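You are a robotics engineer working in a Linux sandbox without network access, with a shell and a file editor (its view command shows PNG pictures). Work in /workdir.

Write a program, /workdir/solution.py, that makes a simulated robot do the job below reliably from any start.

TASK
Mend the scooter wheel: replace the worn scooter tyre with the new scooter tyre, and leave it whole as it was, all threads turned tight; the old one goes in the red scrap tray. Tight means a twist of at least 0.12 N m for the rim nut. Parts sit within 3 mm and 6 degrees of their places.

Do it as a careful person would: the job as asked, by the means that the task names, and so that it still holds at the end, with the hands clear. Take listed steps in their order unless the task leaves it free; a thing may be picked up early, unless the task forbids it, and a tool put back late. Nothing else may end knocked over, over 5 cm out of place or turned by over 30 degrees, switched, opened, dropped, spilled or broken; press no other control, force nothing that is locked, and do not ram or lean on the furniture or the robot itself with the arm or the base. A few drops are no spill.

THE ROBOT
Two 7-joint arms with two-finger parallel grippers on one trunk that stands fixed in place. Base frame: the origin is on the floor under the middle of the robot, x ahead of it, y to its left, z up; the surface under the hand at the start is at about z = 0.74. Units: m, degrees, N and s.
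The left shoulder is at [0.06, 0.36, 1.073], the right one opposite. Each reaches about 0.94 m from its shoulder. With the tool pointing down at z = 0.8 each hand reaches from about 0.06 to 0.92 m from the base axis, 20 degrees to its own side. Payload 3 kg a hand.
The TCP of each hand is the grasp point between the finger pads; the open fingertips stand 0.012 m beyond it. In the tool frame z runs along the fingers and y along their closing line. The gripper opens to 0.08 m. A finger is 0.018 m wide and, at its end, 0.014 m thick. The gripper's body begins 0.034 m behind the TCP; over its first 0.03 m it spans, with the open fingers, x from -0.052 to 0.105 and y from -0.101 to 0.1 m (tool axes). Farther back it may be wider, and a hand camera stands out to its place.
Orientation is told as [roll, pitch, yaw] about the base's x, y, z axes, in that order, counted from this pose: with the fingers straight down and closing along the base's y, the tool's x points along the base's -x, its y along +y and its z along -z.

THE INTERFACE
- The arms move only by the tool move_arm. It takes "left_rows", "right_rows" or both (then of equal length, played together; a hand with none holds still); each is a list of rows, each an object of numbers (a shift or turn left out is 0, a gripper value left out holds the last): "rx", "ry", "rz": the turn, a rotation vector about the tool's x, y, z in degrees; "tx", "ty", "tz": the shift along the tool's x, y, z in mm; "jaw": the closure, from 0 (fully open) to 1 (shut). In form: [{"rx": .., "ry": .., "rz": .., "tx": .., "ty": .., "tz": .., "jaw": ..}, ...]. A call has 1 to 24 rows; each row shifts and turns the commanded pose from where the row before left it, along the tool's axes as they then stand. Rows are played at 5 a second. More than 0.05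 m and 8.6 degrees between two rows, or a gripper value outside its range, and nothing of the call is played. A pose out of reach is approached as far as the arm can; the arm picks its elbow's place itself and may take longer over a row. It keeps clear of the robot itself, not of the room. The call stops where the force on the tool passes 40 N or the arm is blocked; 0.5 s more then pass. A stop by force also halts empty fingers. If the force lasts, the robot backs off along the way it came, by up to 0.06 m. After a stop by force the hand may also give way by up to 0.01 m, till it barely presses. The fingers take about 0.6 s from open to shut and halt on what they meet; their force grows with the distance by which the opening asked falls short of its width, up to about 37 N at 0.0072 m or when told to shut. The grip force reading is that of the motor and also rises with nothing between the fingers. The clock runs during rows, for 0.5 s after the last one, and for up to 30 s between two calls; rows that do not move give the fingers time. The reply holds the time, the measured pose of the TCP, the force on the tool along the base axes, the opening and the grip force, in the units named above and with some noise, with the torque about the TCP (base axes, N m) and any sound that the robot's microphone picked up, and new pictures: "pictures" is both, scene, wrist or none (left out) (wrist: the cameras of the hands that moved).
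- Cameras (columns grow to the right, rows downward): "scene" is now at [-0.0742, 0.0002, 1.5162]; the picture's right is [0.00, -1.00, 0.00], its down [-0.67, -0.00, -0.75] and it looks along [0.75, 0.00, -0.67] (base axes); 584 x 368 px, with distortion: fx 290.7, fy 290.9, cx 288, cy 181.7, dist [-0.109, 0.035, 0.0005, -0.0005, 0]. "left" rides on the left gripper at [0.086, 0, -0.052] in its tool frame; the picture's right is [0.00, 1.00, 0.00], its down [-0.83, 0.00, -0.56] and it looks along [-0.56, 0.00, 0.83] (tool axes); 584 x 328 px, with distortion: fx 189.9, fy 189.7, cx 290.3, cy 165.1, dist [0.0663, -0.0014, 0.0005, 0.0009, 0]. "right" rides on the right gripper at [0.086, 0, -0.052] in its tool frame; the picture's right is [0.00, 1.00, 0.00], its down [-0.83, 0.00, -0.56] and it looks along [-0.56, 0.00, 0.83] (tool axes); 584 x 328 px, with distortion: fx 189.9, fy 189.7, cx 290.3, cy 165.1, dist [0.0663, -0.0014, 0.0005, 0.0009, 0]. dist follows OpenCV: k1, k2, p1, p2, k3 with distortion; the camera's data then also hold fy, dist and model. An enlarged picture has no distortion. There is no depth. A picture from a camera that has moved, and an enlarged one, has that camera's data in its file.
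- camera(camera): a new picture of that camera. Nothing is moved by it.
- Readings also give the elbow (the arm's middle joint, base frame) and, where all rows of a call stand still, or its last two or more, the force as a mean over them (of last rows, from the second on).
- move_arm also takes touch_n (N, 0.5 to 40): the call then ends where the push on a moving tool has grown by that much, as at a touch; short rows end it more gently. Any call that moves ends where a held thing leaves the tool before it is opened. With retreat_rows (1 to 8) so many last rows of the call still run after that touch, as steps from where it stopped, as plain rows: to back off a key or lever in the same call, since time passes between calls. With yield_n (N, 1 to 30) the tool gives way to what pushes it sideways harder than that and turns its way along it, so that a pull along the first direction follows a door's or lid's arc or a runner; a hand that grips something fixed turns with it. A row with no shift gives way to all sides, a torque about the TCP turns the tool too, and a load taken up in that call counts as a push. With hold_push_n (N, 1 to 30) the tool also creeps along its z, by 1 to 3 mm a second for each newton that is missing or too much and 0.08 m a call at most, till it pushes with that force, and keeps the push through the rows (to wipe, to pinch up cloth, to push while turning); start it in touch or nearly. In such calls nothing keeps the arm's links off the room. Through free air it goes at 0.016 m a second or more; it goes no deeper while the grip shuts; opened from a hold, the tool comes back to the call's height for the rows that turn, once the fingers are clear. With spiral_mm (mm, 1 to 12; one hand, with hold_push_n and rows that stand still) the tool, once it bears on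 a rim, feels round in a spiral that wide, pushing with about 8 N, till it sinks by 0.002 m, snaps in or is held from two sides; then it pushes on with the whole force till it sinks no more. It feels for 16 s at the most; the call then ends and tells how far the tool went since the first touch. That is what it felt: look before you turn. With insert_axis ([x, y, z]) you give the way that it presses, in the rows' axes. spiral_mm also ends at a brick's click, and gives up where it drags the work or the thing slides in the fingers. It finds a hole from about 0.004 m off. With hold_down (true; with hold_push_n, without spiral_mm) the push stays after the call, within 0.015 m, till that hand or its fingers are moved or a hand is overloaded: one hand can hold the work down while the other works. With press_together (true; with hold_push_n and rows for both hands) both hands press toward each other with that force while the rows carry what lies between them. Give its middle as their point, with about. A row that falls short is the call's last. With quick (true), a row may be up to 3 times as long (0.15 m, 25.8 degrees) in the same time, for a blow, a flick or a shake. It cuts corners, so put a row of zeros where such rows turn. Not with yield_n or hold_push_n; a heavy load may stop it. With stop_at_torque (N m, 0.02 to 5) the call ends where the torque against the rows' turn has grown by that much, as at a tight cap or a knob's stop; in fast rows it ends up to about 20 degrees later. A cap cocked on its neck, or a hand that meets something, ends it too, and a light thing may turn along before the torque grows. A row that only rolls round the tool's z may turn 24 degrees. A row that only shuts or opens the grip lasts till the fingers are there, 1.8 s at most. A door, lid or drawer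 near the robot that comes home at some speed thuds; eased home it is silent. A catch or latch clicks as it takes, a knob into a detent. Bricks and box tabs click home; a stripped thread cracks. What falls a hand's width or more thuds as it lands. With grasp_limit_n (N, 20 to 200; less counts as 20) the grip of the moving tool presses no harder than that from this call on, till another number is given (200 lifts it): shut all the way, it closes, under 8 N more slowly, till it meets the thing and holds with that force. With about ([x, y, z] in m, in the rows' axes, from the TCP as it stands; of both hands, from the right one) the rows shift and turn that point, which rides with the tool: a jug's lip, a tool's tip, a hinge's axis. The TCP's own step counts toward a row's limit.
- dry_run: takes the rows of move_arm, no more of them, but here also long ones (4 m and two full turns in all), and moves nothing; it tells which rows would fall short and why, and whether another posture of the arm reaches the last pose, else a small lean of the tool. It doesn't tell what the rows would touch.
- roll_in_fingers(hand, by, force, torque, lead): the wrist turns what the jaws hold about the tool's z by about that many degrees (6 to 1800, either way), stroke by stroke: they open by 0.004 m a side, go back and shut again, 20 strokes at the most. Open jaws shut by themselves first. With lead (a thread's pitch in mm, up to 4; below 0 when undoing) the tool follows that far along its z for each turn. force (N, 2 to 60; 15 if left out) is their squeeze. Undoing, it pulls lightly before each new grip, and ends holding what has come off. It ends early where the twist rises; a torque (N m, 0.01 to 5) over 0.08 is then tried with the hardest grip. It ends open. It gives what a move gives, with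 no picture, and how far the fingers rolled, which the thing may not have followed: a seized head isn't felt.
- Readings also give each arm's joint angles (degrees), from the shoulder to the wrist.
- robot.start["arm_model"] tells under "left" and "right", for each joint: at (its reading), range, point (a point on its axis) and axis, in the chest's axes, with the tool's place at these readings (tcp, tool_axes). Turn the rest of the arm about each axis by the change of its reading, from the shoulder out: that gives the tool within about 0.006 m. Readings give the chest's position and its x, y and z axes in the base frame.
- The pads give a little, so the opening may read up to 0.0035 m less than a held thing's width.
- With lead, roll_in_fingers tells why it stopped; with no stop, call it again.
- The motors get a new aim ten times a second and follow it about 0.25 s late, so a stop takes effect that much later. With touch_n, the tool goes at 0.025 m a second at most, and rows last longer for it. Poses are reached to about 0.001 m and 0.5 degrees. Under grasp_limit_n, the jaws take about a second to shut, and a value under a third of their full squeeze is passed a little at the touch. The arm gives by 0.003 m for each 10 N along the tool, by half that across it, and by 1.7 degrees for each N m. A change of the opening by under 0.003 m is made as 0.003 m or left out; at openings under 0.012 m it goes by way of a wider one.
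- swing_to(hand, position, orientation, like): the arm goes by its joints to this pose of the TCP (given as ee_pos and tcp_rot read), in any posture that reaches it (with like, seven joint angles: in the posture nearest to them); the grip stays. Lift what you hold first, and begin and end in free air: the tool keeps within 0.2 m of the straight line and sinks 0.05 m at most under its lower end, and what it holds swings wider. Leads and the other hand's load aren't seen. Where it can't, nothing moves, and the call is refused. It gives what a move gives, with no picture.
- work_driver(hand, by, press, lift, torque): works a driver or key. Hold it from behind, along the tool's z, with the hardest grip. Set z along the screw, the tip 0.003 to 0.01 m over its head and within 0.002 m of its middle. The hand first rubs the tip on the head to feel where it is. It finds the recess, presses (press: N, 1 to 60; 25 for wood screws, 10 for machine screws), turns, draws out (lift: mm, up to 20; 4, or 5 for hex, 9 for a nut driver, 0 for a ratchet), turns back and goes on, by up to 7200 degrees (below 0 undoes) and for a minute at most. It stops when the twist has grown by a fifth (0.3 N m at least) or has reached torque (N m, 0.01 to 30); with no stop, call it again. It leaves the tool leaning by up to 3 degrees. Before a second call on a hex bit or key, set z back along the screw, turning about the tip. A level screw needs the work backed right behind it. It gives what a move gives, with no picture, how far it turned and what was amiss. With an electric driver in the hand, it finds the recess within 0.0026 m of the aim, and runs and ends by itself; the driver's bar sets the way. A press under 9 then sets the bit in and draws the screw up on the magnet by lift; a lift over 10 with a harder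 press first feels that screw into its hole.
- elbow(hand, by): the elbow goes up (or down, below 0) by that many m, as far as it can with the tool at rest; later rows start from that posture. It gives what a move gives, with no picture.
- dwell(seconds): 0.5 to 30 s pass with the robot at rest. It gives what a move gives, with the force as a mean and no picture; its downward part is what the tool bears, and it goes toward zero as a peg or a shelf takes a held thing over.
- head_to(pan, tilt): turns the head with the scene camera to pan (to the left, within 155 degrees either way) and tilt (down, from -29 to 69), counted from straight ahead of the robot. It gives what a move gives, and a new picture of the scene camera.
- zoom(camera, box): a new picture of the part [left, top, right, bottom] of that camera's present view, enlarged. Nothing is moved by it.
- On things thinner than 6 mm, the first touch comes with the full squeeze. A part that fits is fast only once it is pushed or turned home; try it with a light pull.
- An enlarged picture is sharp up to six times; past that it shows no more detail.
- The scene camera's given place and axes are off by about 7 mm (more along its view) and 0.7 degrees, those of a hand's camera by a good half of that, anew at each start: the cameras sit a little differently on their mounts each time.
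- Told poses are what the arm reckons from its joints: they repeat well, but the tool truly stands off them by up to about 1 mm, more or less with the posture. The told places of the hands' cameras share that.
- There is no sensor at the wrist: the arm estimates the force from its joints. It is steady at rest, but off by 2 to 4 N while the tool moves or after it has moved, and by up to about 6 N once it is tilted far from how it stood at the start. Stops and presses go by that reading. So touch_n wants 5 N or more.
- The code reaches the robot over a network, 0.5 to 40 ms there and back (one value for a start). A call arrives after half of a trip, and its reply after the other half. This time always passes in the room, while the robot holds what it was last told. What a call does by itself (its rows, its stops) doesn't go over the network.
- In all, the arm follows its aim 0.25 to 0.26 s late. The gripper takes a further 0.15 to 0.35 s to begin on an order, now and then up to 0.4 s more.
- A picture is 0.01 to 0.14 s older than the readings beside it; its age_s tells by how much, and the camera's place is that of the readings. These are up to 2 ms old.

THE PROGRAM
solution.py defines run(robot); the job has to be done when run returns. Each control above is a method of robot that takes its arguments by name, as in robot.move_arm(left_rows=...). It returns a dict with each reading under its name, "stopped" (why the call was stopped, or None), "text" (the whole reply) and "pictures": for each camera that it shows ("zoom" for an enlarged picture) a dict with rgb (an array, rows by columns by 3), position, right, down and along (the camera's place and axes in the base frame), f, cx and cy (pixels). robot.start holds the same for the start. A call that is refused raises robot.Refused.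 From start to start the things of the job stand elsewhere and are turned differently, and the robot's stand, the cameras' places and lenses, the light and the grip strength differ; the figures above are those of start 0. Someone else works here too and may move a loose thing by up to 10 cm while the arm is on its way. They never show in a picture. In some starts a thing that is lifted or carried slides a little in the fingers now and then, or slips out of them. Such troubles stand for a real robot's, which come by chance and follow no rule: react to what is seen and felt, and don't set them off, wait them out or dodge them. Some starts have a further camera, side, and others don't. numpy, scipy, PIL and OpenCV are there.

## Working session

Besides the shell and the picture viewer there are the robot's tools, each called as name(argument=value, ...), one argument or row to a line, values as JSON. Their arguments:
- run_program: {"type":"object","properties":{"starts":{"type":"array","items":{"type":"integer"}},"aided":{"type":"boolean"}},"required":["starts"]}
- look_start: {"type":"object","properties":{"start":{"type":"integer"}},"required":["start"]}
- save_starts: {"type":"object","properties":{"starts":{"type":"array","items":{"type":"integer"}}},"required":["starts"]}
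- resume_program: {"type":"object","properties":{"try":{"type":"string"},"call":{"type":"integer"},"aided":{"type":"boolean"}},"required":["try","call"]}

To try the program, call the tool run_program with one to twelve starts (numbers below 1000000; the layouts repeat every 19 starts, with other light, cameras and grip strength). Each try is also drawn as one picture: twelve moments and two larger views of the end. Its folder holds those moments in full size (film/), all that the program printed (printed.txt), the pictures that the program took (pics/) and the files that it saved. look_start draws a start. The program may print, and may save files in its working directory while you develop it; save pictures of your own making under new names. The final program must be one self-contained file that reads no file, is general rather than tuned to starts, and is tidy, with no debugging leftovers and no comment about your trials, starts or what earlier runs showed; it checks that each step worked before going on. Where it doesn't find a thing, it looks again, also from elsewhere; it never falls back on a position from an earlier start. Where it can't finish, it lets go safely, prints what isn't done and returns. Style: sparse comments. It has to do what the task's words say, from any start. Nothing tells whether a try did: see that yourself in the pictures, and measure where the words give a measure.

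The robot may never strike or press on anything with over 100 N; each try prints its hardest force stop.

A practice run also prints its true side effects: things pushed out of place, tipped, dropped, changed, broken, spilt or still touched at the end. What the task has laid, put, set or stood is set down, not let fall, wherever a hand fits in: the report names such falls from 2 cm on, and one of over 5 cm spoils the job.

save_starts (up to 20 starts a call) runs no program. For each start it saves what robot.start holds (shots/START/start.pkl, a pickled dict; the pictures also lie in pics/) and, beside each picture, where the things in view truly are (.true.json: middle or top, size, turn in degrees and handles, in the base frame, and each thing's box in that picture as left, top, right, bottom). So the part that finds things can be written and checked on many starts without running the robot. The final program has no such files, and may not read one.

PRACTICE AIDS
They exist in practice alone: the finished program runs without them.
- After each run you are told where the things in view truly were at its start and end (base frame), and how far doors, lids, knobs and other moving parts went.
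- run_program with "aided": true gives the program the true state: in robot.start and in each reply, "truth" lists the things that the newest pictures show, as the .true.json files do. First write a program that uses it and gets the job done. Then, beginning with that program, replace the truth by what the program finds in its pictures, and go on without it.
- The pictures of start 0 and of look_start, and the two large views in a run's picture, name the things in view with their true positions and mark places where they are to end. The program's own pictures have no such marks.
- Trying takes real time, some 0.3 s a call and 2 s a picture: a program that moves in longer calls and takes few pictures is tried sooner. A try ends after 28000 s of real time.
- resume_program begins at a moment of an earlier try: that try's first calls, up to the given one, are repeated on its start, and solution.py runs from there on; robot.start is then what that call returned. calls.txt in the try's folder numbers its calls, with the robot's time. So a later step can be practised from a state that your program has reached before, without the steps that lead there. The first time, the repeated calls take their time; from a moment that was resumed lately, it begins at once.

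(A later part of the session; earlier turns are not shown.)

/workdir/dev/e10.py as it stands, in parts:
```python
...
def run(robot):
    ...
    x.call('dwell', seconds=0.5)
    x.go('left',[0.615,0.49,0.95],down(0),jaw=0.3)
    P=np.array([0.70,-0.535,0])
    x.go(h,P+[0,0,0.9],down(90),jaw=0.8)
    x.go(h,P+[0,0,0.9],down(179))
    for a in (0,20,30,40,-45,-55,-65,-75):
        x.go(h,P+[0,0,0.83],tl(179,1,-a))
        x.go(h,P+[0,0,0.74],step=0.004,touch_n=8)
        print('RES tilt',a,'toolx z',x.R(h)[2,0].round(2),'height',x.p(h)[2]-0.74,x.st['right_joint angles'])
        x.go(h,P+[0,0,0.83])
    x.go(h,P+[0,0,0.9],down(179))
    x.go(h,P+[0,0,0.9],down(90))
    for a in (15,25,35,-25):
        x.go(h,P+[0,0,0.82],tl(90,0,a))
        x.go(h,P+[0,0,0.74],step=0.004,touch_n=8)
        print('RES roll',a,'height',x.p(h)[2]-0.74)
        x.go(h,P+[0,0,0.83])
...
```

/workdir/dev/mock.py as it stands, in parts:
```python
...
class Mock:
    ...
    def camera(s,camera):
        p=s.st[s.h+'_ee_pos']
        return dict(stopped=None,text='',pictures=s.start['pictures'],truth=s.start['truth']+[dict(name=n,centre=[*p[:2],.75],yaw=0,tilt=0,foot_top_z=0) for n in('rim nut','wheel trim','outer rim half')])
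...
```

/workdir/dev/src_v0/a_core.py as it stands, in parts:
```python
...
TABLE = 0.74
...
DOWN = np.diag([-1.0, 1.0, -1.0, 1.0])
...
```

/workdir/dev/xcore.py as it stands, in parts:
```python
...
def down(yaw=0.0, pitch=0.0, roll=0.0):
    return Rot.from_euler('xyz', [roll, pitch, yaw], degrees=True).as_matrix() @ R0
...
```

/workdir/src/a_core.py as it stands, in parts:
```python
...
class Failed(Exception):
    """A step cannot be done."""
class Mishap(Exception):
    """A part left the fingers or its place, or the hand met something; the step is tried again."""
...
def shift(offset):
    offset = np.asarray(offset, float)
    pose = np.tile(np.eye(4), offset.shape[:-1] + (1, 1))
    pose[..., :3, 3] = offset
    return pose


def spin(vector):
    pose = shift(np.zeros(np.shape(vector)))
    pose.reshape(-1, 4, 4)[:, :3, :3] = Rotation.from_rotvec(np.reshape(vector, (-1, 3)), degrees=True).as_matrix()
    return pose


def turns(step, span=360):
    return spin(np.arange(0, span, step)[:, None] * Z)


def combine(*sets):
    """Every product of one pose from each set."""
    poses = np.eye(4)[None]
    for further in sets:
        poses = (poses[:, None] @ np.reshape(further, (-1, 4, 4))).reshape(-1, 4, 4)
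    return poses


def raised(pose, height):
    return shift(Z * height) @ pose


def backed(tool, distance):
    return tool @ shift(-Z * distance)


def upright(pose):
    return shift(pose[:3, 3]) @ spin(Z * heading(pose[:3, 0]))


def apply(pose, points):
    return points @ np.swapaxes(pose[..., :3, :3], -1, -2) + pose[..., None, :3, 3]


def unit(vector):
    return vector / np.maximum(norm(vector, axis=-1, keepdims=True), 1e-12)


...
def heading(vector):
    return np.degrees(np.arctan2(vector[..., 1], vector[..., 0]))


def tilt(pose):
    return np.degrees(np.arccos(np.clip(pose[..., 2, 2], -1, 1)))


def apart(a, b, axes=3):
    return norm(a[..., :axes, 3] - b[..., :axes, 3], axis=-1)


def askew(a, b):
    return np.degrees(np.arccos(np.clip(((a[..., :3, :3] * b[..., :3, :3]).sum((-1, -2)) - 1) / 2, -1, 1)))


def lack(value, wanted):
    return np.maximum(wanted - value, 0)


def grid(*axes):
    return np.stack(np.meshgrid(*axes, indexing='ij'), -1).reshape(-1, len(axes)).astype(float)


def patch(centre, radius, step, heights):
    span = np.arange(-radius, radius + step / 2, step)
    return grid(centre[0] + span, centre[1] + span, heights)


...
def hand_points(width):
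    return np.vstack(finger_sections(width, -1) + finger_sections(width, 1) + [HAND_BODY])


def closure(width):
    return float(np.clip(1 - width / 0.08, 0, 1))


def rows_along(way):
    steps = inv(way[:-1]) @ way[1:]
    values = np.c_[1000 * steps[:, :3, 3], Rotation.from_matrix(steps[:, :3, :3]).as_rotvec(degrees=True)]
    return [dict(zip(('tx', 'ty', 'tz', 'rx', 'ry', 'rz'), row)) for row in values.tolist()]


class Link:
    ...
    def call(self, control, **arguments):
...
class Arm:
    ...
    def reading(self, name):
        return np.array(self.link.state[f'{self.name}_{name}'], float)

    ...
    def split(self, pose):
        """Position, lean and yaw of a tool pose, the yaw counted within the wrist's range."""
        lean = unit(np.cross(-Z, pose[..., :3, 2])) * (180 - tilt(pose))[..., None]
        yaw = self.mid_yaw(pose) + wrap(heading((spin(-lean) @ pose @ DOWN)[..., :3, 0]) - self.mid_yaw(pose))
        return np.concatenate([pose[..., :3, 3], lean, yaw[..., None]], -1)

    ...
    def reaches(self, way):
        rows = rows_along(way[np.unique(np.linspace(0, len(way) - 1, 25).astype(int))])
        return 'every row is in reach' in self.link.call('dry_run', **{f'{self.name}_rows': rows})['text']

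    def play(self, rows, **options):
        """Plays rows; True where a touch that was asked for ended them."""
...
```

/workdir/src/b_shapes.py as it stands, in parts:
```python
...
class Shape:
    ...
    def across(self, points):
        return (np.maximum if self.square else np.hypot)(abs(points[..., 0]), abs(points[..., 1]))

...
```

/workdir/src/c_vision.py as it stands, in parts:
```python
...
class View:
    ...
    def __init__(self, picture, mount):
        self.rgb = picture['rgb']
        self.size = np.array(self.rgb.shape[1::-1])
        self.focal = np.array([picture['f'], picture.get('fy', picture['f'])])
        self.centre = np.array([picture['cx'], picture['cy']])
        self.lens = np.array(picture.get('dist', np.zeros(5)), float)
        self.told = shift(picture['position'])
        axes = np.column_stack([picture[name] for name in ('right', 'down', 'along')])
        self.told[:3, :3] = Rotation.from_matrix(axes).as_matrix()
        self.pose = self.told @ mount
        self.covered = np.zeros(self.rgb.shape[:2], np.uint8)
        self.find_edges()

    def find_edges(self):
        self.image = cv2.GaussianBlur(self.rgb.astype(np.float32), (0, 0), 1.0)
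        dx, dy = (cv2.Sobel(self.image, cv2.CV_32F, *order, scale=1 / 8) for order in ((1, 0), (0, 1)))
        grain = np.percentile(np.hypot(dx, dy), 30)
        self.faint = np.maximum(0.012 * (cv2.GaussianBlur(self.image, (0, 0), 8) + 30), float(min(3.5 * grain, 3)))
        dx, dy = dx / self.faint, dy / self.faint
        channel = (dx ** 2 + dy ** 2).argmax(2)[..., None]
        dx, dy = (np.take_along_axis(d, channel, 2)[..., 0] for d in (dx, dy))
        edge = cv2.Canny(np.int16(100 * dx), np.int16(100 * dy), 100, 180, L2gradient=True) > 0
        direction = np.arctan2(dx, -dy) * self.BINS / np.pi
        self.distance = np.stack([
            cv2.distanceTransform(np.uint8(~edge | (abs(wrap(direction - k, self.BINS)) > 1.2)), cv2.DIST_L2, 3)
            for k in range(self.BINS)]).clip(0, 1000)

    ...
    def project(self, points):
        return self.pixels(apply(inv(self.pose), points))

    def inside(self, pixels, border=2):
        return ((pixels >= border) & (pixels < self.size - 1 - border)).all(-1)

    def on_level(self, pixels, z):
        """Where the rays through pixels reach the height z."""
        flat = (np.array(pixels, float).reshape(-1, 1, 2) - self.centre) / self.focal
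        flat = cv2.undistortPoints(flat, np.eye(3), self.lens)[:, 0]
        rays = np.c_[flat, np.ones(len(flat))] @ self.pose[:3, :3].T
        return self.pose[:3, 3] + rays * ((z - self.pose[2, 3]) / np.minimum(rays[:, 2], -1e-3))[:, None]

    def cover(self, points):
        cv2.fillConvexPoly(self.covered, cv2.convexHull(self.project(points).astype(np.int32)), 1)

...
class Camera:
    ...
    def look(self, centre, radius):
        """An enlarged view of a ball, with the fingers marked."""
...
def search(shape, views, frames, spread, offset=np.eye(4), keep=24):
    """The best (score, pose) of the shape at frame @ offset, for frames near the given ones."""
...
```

View /tmp/a.png

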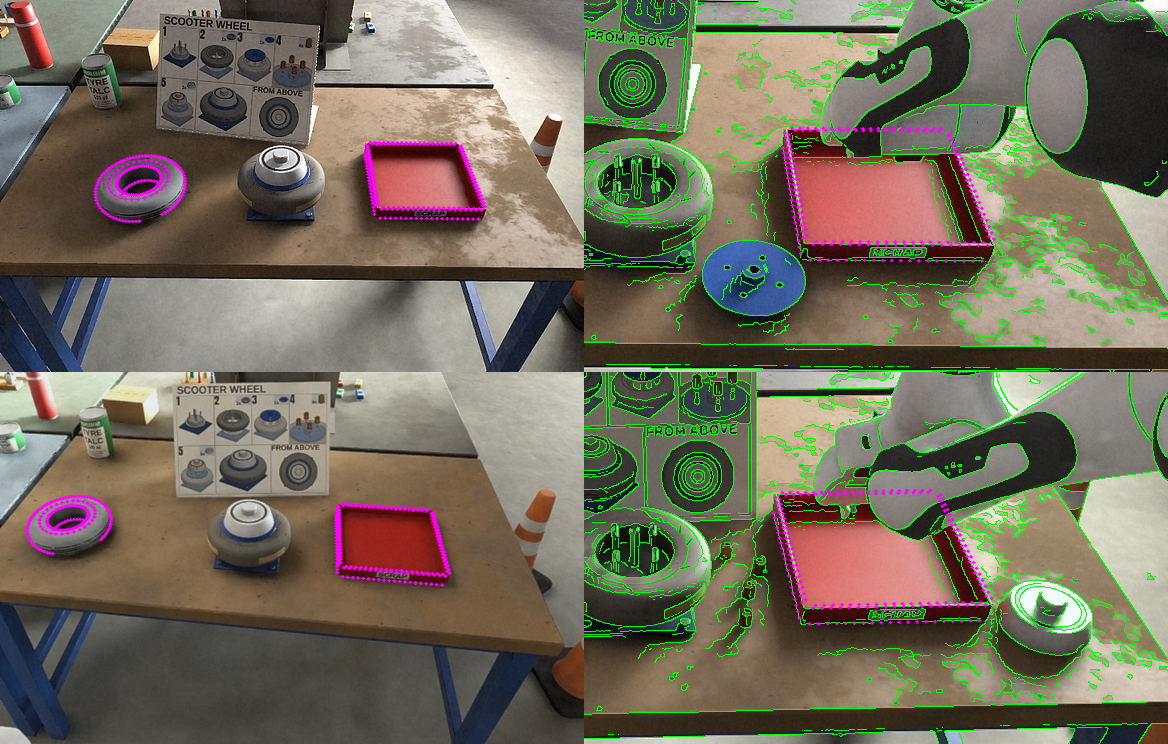

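```bash
cd /workdir && python3 - <<'E'
p='/workdir/src/c_vision.py'; s=open(p).read()
a=s.index("    def on_level"); b=s.index("    def cover")
s=s[:a]+'''    def sample(self, layer, points):
        column, row = np.moveaxis(np.clip(self.project(points) + 0.5, 0, self.size - 1).astype(int), -1, 0)
        return layer[row, column]

'''+s[b:]
s=s.replace('''        self.find_edges()

    def find_edges(self):
        self.image = cv2.GaussianBlur(self.rgb.astype(np.float32), (0, 0), 1.0)
''','''        self.image = cv2.GaussianBlur(self.rgb.astype(np.float32), (0, 0), 1.0)
        self.tint = self.image / (self.image.sum(2, keepdims=True) + 20)
        self.find_edges()

    def find_edges(self):
''')
open(p,'w').write(s)
E
cat > src/d_bench.py <<'E'


# ---------------------------------------------------------------- parts and bench

class Grip:
    """A way to hold a part: the tool's pose in the part's frame, good every step degrees round the part's axis."""

    def __init__(self, height, opening, widths, step=15, lean=0, aside=0.0):
        self.tool = shift([aside, 0, height]) @ DOWN @ spin(Y * lean)
        self.opening, self.widths, self.step, self.lean = opening, widths, step, lean
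        self.squeeze = 0.0 if opening > widths[1] else 0.08

    def holds(self, width):
        return self.widths[0] < width < self.widths[1]


class Thing:
    def __init__(self, shape, pose):
        self.shape, self.pose, self.lost = shape, pose, False

    @property
    def centre(self):
        return (self.pose @ self.shape.middle)[:3, 3]

    def gap(self, points):
        return self.shape.gap(apply(inv(self.pose), points))

    def beside(self, points):
        """Level distance from the thing's outline."""
        return self.shape.across(apply(inv(upright(self.pose @ self.shape.middle)), points)) - self.shape.radius


class Part(Thing):
    """A part of the wheel: its seat is that high over the table, and it is guided for entry above the seat."""
    pull, push = 15, 7
    odd_grips = under_grips = []

    def __init__(self, name, pose):
        super().__init__(self.shape, pose)
        self.name, self.spot = name, None


class Trim(Part):
    shape, seat, entry, pull, push = TRIM, 0.090, 0.016, 35, 27
    grips = [Grip(0.0425, 0.052, (0.030, 0.036))]
    odd_grips = [Grip(0.0455, 0.052, (0.029, 0.036), lean=lean) for lean in (-50, -35, -20, 20, 35, 50)]
    under_grips = [Grip(0.0115, 0.034, (0.015, 0.021), lean=180)]

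    @staticmethod
    def coloured(red, green, blue):
        return abs(red - blue) < 0.07


class Rim(Part):
    shape, seat, entry = RIM, 0.068, 0.034
    grips = [Grip(0.0305, 0.042, (0.027, 0.032), step=90)]
    odd_grips = [Grip(0.0335, 0.044, (0.026, 0.032), lean=lean) for lean in (-50, -35, -20, 0, 20, 35, 50)]
    under_grips = [Grip(-0.002, 0.048, (0.055, 0.068), lean=180)]

    @staticmethod
    def coloured(red, green, blue):
        return blue - red > 0.09


class Nut(Part):
    shape, seat, entry, pull = NUT, 0.092, 0.008, 8
    tight, pitch = 0.0843, 0.00125
    grips = [Grip(0.0245, 0.0225, (0.013, 0.016), step=60)]
    odd_grips = [Grip(0.0245, 0.024, (0.012, 0.018), aside=aside) for aside in (-0.004, 0, 0.004)] + [
        Grip(0.011 + 0.006 * np.sign(90 - abs(lean)), 0.028, (0.012, 0.021), lean=lean, aside=aside * np.sign(lean))
        for lean in range(-165, 181, 15) for aside in (0, 0.0085) if not aside or 20 < abs(lean) < 160]

    @staticmethod
    def coloured(red, green, blue):
        return green - blue > 0.14


class Tyre(Part):
    shape, seat, entry, pull = TYRE, 0.030, 0.024, 25
    grips = [Grip(0.0515, 0.066, (0.070, 0.078), step=3, lean=lean) for lean in (20, 26, 32, 36)]
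    odd_grips = [Grip(0.0515, 0.06, (0.069, 0.078), lean=lean) for lean in (-20, 0, 20, 32)]
    coloured = staticmethod(Trim.coloured)


class Bench:
    """The table and what stands on it."""

    def __init__(self, wheel, tray, view):
        self.tray, self.parts = Thing(TRAY, tray), []
        self.set_wheel(wheel)
        self.map_table(view)

    def set_wheel(self, wheel):
        self.wheel = wheel
        self.studs = wheel @ shift(np.c_[STUDS, np.zeros(4)] / 1000)
        self.fixtures = [Thing(PLATE, wheel), Thing(HUB, wheel), Thing(CARD, shift(wheel[:3, 3] + [0.52, 0.03, 0])),
                         self.tray] + [Thing(STUD, stud) for stud in self.studs]

    def map_table(self, view):
        """Finds the top's outline from its colour: cells on it, and how far each is in from the edge."""
        cells = patch(self.wheel[:3, 3], 0.8, 0.01, [TABLE])
        size = round(len(cells) ** 0.5)
        tint = view.sample(view.tint, cells)
        usual = np.median(tint[abs(norm(cells - self.wheel[:3, 3], axis=1) - 0.15) < 0.02], axis=0)
        bare = (norm(tint - usual, axis=1) < 0.05) & view.inside(view.project(cells))
        bare = cv2.morphologyEx(np.uint8(bare).reshape(size, size), cv2.MORPH_OPEN, np.ones((3, 3)))
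        _, labels, facts, _ = cv2.connectedComponentsWithStats(bare)
        largest = np.uint8(labels == 1 + facts[1:, cv2.CC_STAT_AREA].argmax())
        top = cv2.fillConvexPoly(np.zeros_like(bare), cv2.convexHull(cv2.findNonZero(largest)), 1)
        inset = 0.01 * cv2.distanceTransform(top, cv2.DIST_L2, 5).ravel() - 0.025
        self.cells, self.inset = cells[inset > 0], inset[inset > 0]

    def things(self, without=None):
        return [thing for thing in self.fixtures + self.parts if thing is not without and not thing.lost]

    def gap(self, points, without=None):
        """Distance from the table and the things on it; beyond 0.04 it may be overstated."""
        flat = points.reshape(-1, 3)
        gap = flat[:, 2] - TABLE
        for thing in self.things(without):
            bound = 0.04 + np.hypot(thing.shape.radius * (1.42 if thing.shape.square else 1), thing.shape.height / 2)
            x, y, _ = thing.centre
            near = np.flatnonzero((abs(flat[:, 0] - x) < bound) & (abs(flat[:, 1] - y) < bound))
            gap[near] = np.minimum(gap[near], thing.gap(flat[near]))
        return gap.reshape(points.shape[:-1])

    def in_sight(self, points, eyes, without=None):
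        sight = unit(eyes - points)
        return self.gap(points + np.arange(0.014, 0.2, 0.008)[:, None, None] * sight, without).min(0) > 0

    def room(self, part, places):
        """Level distance from the part, set at these places, to the wheel, the other things and their spots."""
        others = [Thing(TYRE, self.wheel)] + self.things(part)
        others += [Thing(other.shape, other.spot) for other in self.parts if other is not part and other.spot is not None]
        return np.min([other.beside(places) for other in others], axis=0) - part.shape.radius

    def spots(self, part, arms, count=6):
        """Free places for a part within reach of the arms, best first, and their drawbacks."""
        room, inset = self.room(part, self.cells), self.inset - part.shape.radius
        spare = np.min([arm.spare(shift(self.cells + 0.03 * Z) @ DOWN) for arm in arms], axis=0)
        distance = norm(self.cells - self.wheel[:3, 3], axis=1)
        cost = (distance + 3 * lack(distance, 0.22) + 4 * lack(self.inset, 0.12) + 3 * lack(spare, 0.07)
                + 6 * lack(room, 0.035))
        cost[(room < max(0.012, 0.035 - part.shape.radius)) | (inset < 0.004) | (spare < 0.012)] = np.inf
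        chosen, costs = [], []
        while len(chosen) < count and np.isfinite(cost.min()):
            chosen.append(cost.argmin())
            costs.append(cost.min())
            cost[norm(self.cells - self.cells[chosen[-1]], axis=1) < 0.06] = np.inf
        return shift(self.cells[chosen]), np.array(costs)

    def borne(self, part, points):
        """Those of the points where the middle of a fallen part could be."""
        gap = self.gap(points, part)
        return points[(gap > 0.003) & (gap < part.shape.height / 2 + 0.007)]

    def parked(self, part):
        stands = tilt(part.pose) < 3 and abs(part.pose[2, 3] - TABLE) < 0.003
        return stands and self.room(part, part.centre[None])[0] > 0.008

    def stud_of(self, part):
        """The stud that a nut sits on, if any."""
        stud = self.studs[apart(self.studs, part.pose).argmin()]
        on = isinstance(part, Nut) and apart(stud, part.pose, 2) < 0.004 and part.pose[2, 3] < TABLE + Nut.seat + 0.003
        return stud if on and tilt(part.pose) < 10 else None
E
cat > src/e_motion.py <<'E'


# ---------------------------------------------------------------- moving and seeking

class Mover:
    """Brings one hand at a time to the bench, clear of what stands there."""

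    def __init__(self, arms, bench):
        self.arms, self.bench = arms, bench

    def costs(self, arm, tools, opening, part=None, hold=None):
        """How awkward each tool pose is to come to, infinite where it can't be done; part lies at hold in it."""
        spare = np.minimum(arm.spare(tools), arm.spare(raised(backed(tools, HOVER), 0.08)))
        twist, lean = abs(arm.twist(tools)), 180 - tilt(tools)
        cost = 15 * lack(spare, 0.03) + 0.3 * (twist / 150) ** 4 + (lean / 60) ** 2 + askew(tools, arm.pose) / 1500
        for tool in arm.shunned:
            cost += 4 * ((askew(tools, tool) < 25) & (apart(tools, tool) < 0.08))
        cost[(spare < 0.004) | (twist > 152 - lean / 4) | (lean > 63)] = np.inf
        live = np.flatnonzero(np.isfinite(cost))
        hand = hand_points(opening)
        for back, rise in ((0, 0), (0.01, 0), (0.025, 0), (HOVER, 0), (HOVER, 0.035)):
            gap = self.bench.gap(apply(raised(backed(tools[live], back), rise), hand), part)
            if part and not rise:
                gap = np.minimum(gap, part.shape.gap(apply(backed(inv(hold), back), hand)))
            cost[live] += np.where(gap.min(1) < -0.001, np.inf, 0.02 * (lack(gap / 0.007, 1) ** 2).sum(1))
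            live = live[np.isfinite(cost[live])]
        return cost

    def travel(self, arm, goal, opening=None, alone=True):
        """Goes up, across at the lowest clear height, and down."""
        for other in self.arms:
            if alone and other is not arm:
                self.rest(other)
        start, body = arm.pose, hand_points(arm.width)
        if opening:
            body = np.vstack([body, hand_points(opening)])
        if arm.part:
            body = np.vstack([body, apply(arm.hold, arm.part.shape.skin)])
        for level in np.arange(TABLE + (0.09 if apart(start, goal, 2) > 0.04 else 0.04), 1.1, 0.01):
            first, second = (raised(pose, lack(pose[2, 3], level)) for pose in (start, goal))
            if self.bench.gap(apply(arm.way(first, second, 0.012), body), arm.part).min() > 0.012:
                break
        legs = [arm.way(a, b, step) for a, b, step in
                ((start, first, 0.015), (first, second, 0.025 if arm.part else 0.04), (second, goal, 0.015))
                if a is first or apart(a, b) > 0]
        rows = [row for leg in legs for row in rows_along(leg)]
        if opening:
            rows[0]['jaw'] = closure(opening)
        if tilt(goal) > 140 or arm.reaches(np.concatenate(legs)):
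            arm.play(rows)
        if apart(arm.pose, goal) > 0.006 or askew(arm.pose, goal) > 4:
            arm.shunned.append(goal)
            raise Mishap(f'the {arm.name} hand cannot get to {goal[:3, 3].round(3)} that way')

    def rest(self, arm):
        if apart(arm.pose, arm.rest) > 0.02:
            self.travel(arm, arm.rest, alone=False)
            if abs(arm.reading('joint angles') - arm.posture).max() > 30:
                with contextlib.suppress(Mishap):
                    arm.link.call('swing_to', hand=arm.name, position=arm.rest[:3, 3].tolist(),
                                  orientation=[0, 0, 0], like=arm.posture.tolist())

    def vantages(self, arm, target, distance):
        """Tool poses whose camera sees the target, the directions of sight, and their costs."""
        angle, far, yaw = grid([0, 15, 30, 45, 60], [1, 1.3, 1.7], np.arange(0, 360, 20)).T
        ray = far[:, None] * distance * np.c_[np.sin(np.radians(angle)), 0 * angle, -np.cos(np.radians(angle))]
        tools = shift(target) @ spin(yaw[:, None] * Z) @ DOWN @ shift(ray - arm.camera.fixing[:3, 3])
        eyes = (tools @ arm.camera.fixing)[:, :3, 3]
        cost = self.costs(arm, tools, 0.08) + far + abs(angle - 30) / 40 + 5 * ~self.bench.in_sight(target, eyes)
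        cramped = self.bench.gap(apply(tools, hand_points(0.08))).min(1) < 0.02
        cost[cramped | (tools[:, 2, 3] < target[2] + 0.35 * distance)] = np.inf
        return tools, unit(eyes - target), cost

    def views(self, target, radius, distance, count=1):
        """Views of a ball from that many sides, by the hand that sees it best."""
        options = {arm: self.vantages(arm, target, distance) for arm in self.arms}
        arm = min(self.arms, key=lambda arm: np.sort(options[arm][2])[:30].clip(0, 9).mean()
                  + 0.4 * (apart(arm.pose, arm.rest) < 0.02))
        tools, sights, cost = options[arm]
        views = []
        while len(views) < count and np.isfinite(cost.min()):
            best = cost.argmin()
            self.travel(arm, tools[best], 0.08)
            views.append(arm.camera.look(target, radius))
            cost += 4 * lack(norm(sights - sights[best], axis=1), 0.7)
        return views


class Seeker:
    """Looks for a part that fell or was moved."""

    def __init__(self, mover, bench):
        self.mover, self.bench = mover, bench

    def attitudes(self, shape):
        leans = (90,) if shape is NUT else (18, 36, 54, 72, 108, 126, 144, 162)
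        flat = combine(turns(15, shape.period or 1), spin(np.outer([0, 180], Y)))
        return np.concatenate([flat, combine(turns(20 if shape is NUT else 30), spin(np.outer(leans, Y)))])

    def places(self, part, views, centre, radius):
        """Points near the centre where the part could lie and the views show its colour."""
        step = 0.003 if part.shape is NUT else 0.009
        points = patch(centre, radius, step, np.arange(TABLE + 0.008, TABLE + 0.14, step))
        votes = np.zeros(len(points))
        for view in views:
            blur = max(1.0, 0.35 * part.shape.radius * view.focal[0] / norm(centre - view.pose[:3, 3]))
            share = cv2.GaussianBlur(np.float32(part.coloured(*cv2.split(view.tint))), (0, 0), blur)
            for twin in self.bench.things(part):
                if twin.shape is part.shape is NUT:
                    cv2.fillConvexPoly(share, cv2.convexHull(np.int32(view.project(apply(twin.pose, NUT.skin)))), 0)
            votes += view.inside(view.project(points)) & (view.sample(share, points) > (0.06 if part.shape is NUT else 0.3))
        for needed in range(len(views), 0, -1):
            places = self.bench.borne(part, points[votes >= needed])
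            if len(places):
                break
        return np.random.default_rng(0).permutation(places)[:2500], step

    def hunt(self, part, views, centre, radius):
        """The best (score, pose) for the part near the centre, however it lies."""
        shape = part.shape
        places, step = self.places(part, views, centre, radius) if views else ([], 0)
        if not len(places):
            return 0.0, None
        spread = (500 * step,) * 3 + (8, 8, 20 if shape.period else 0)
        found, pose = search(shape, views, combine(shift(places), self.attitudes(shape)), spread, inv(shape.middle))
        twins = [twin for twin in self.bench.things(part) if twin.shape is shape]
        known = any(norm(twin.centre - (pose @ shape.middle)[:3, 3]) < shape.radius for twin in twins)
        return (0.0, None) if known else (found, pose)

    def examine(self, part, centre):
        size = part.shape.radius
        views = self.mover.views(centre, size + 0.03, 0.125 + 1.2 * size, 2)
        found, pose = self.hunt(part, views, centre, 0.045)
        if found < 0.5:
            return False
        if tilt(pose) < 5:
            pose = upright(pose)
            if abs(pose[2, 3] - TABLE) < 0.0025:
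                pose[2, 3] = TABLE
        elif tilt(pose) < 172:
            pose = pose @ spin(Z * heading(pose[2, :2]))
        part.pose, part.lost = pose, False
        print(f'{part.name}: found at {part.centre.round(3)}, tilted by {tilt(pose):.0f} degrees')
        return True

    def find(self, part):
        """Searches outward from where the part was last, till all the table has been seen."""
        part.lost = True
        size, last, bench = part.shape.radius, part.centre, self.bench
        unseen = bench.borne(part, np.vstack([bench.cells[::3] + Z * height for height in np.arange(0.012, 0.14, 0.012)]))
        unseen = unseen[unseen[:, 0] < bench.wheel[0, 3] + 0.17]
        for _ in range(30):
            if not len(unseen):
                break
            target = unseen[norm((unseen - last)[:, :2], axis=1).argmin()]
            unseen = unseen[norm(unseen - target, axis=1) > 0.03]
            for view in self.mover.views(target, 0.11 + size, 0.2 + 1.3 * size):
                found, pose = self.hunt(part, [view], target, 0.18)
                if found > 0.35 and self.examine(part, (pose @ part.shape.middle)[:3, 3]):
                    return
                border = size * view.focal[0] / norm(target - view.pose[:3, 3])
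                seen = view.inside(view.project(unseen), border) & (abs(unseen - target).max(1) < 0.17)
                unseen = unseen[~(seen & bench.in_sight(unseen, view.pose[:3, 3]))]
        raise Failed(f'the {part.name} is nowhere to be seen')
E
```

```text
(no output)
```

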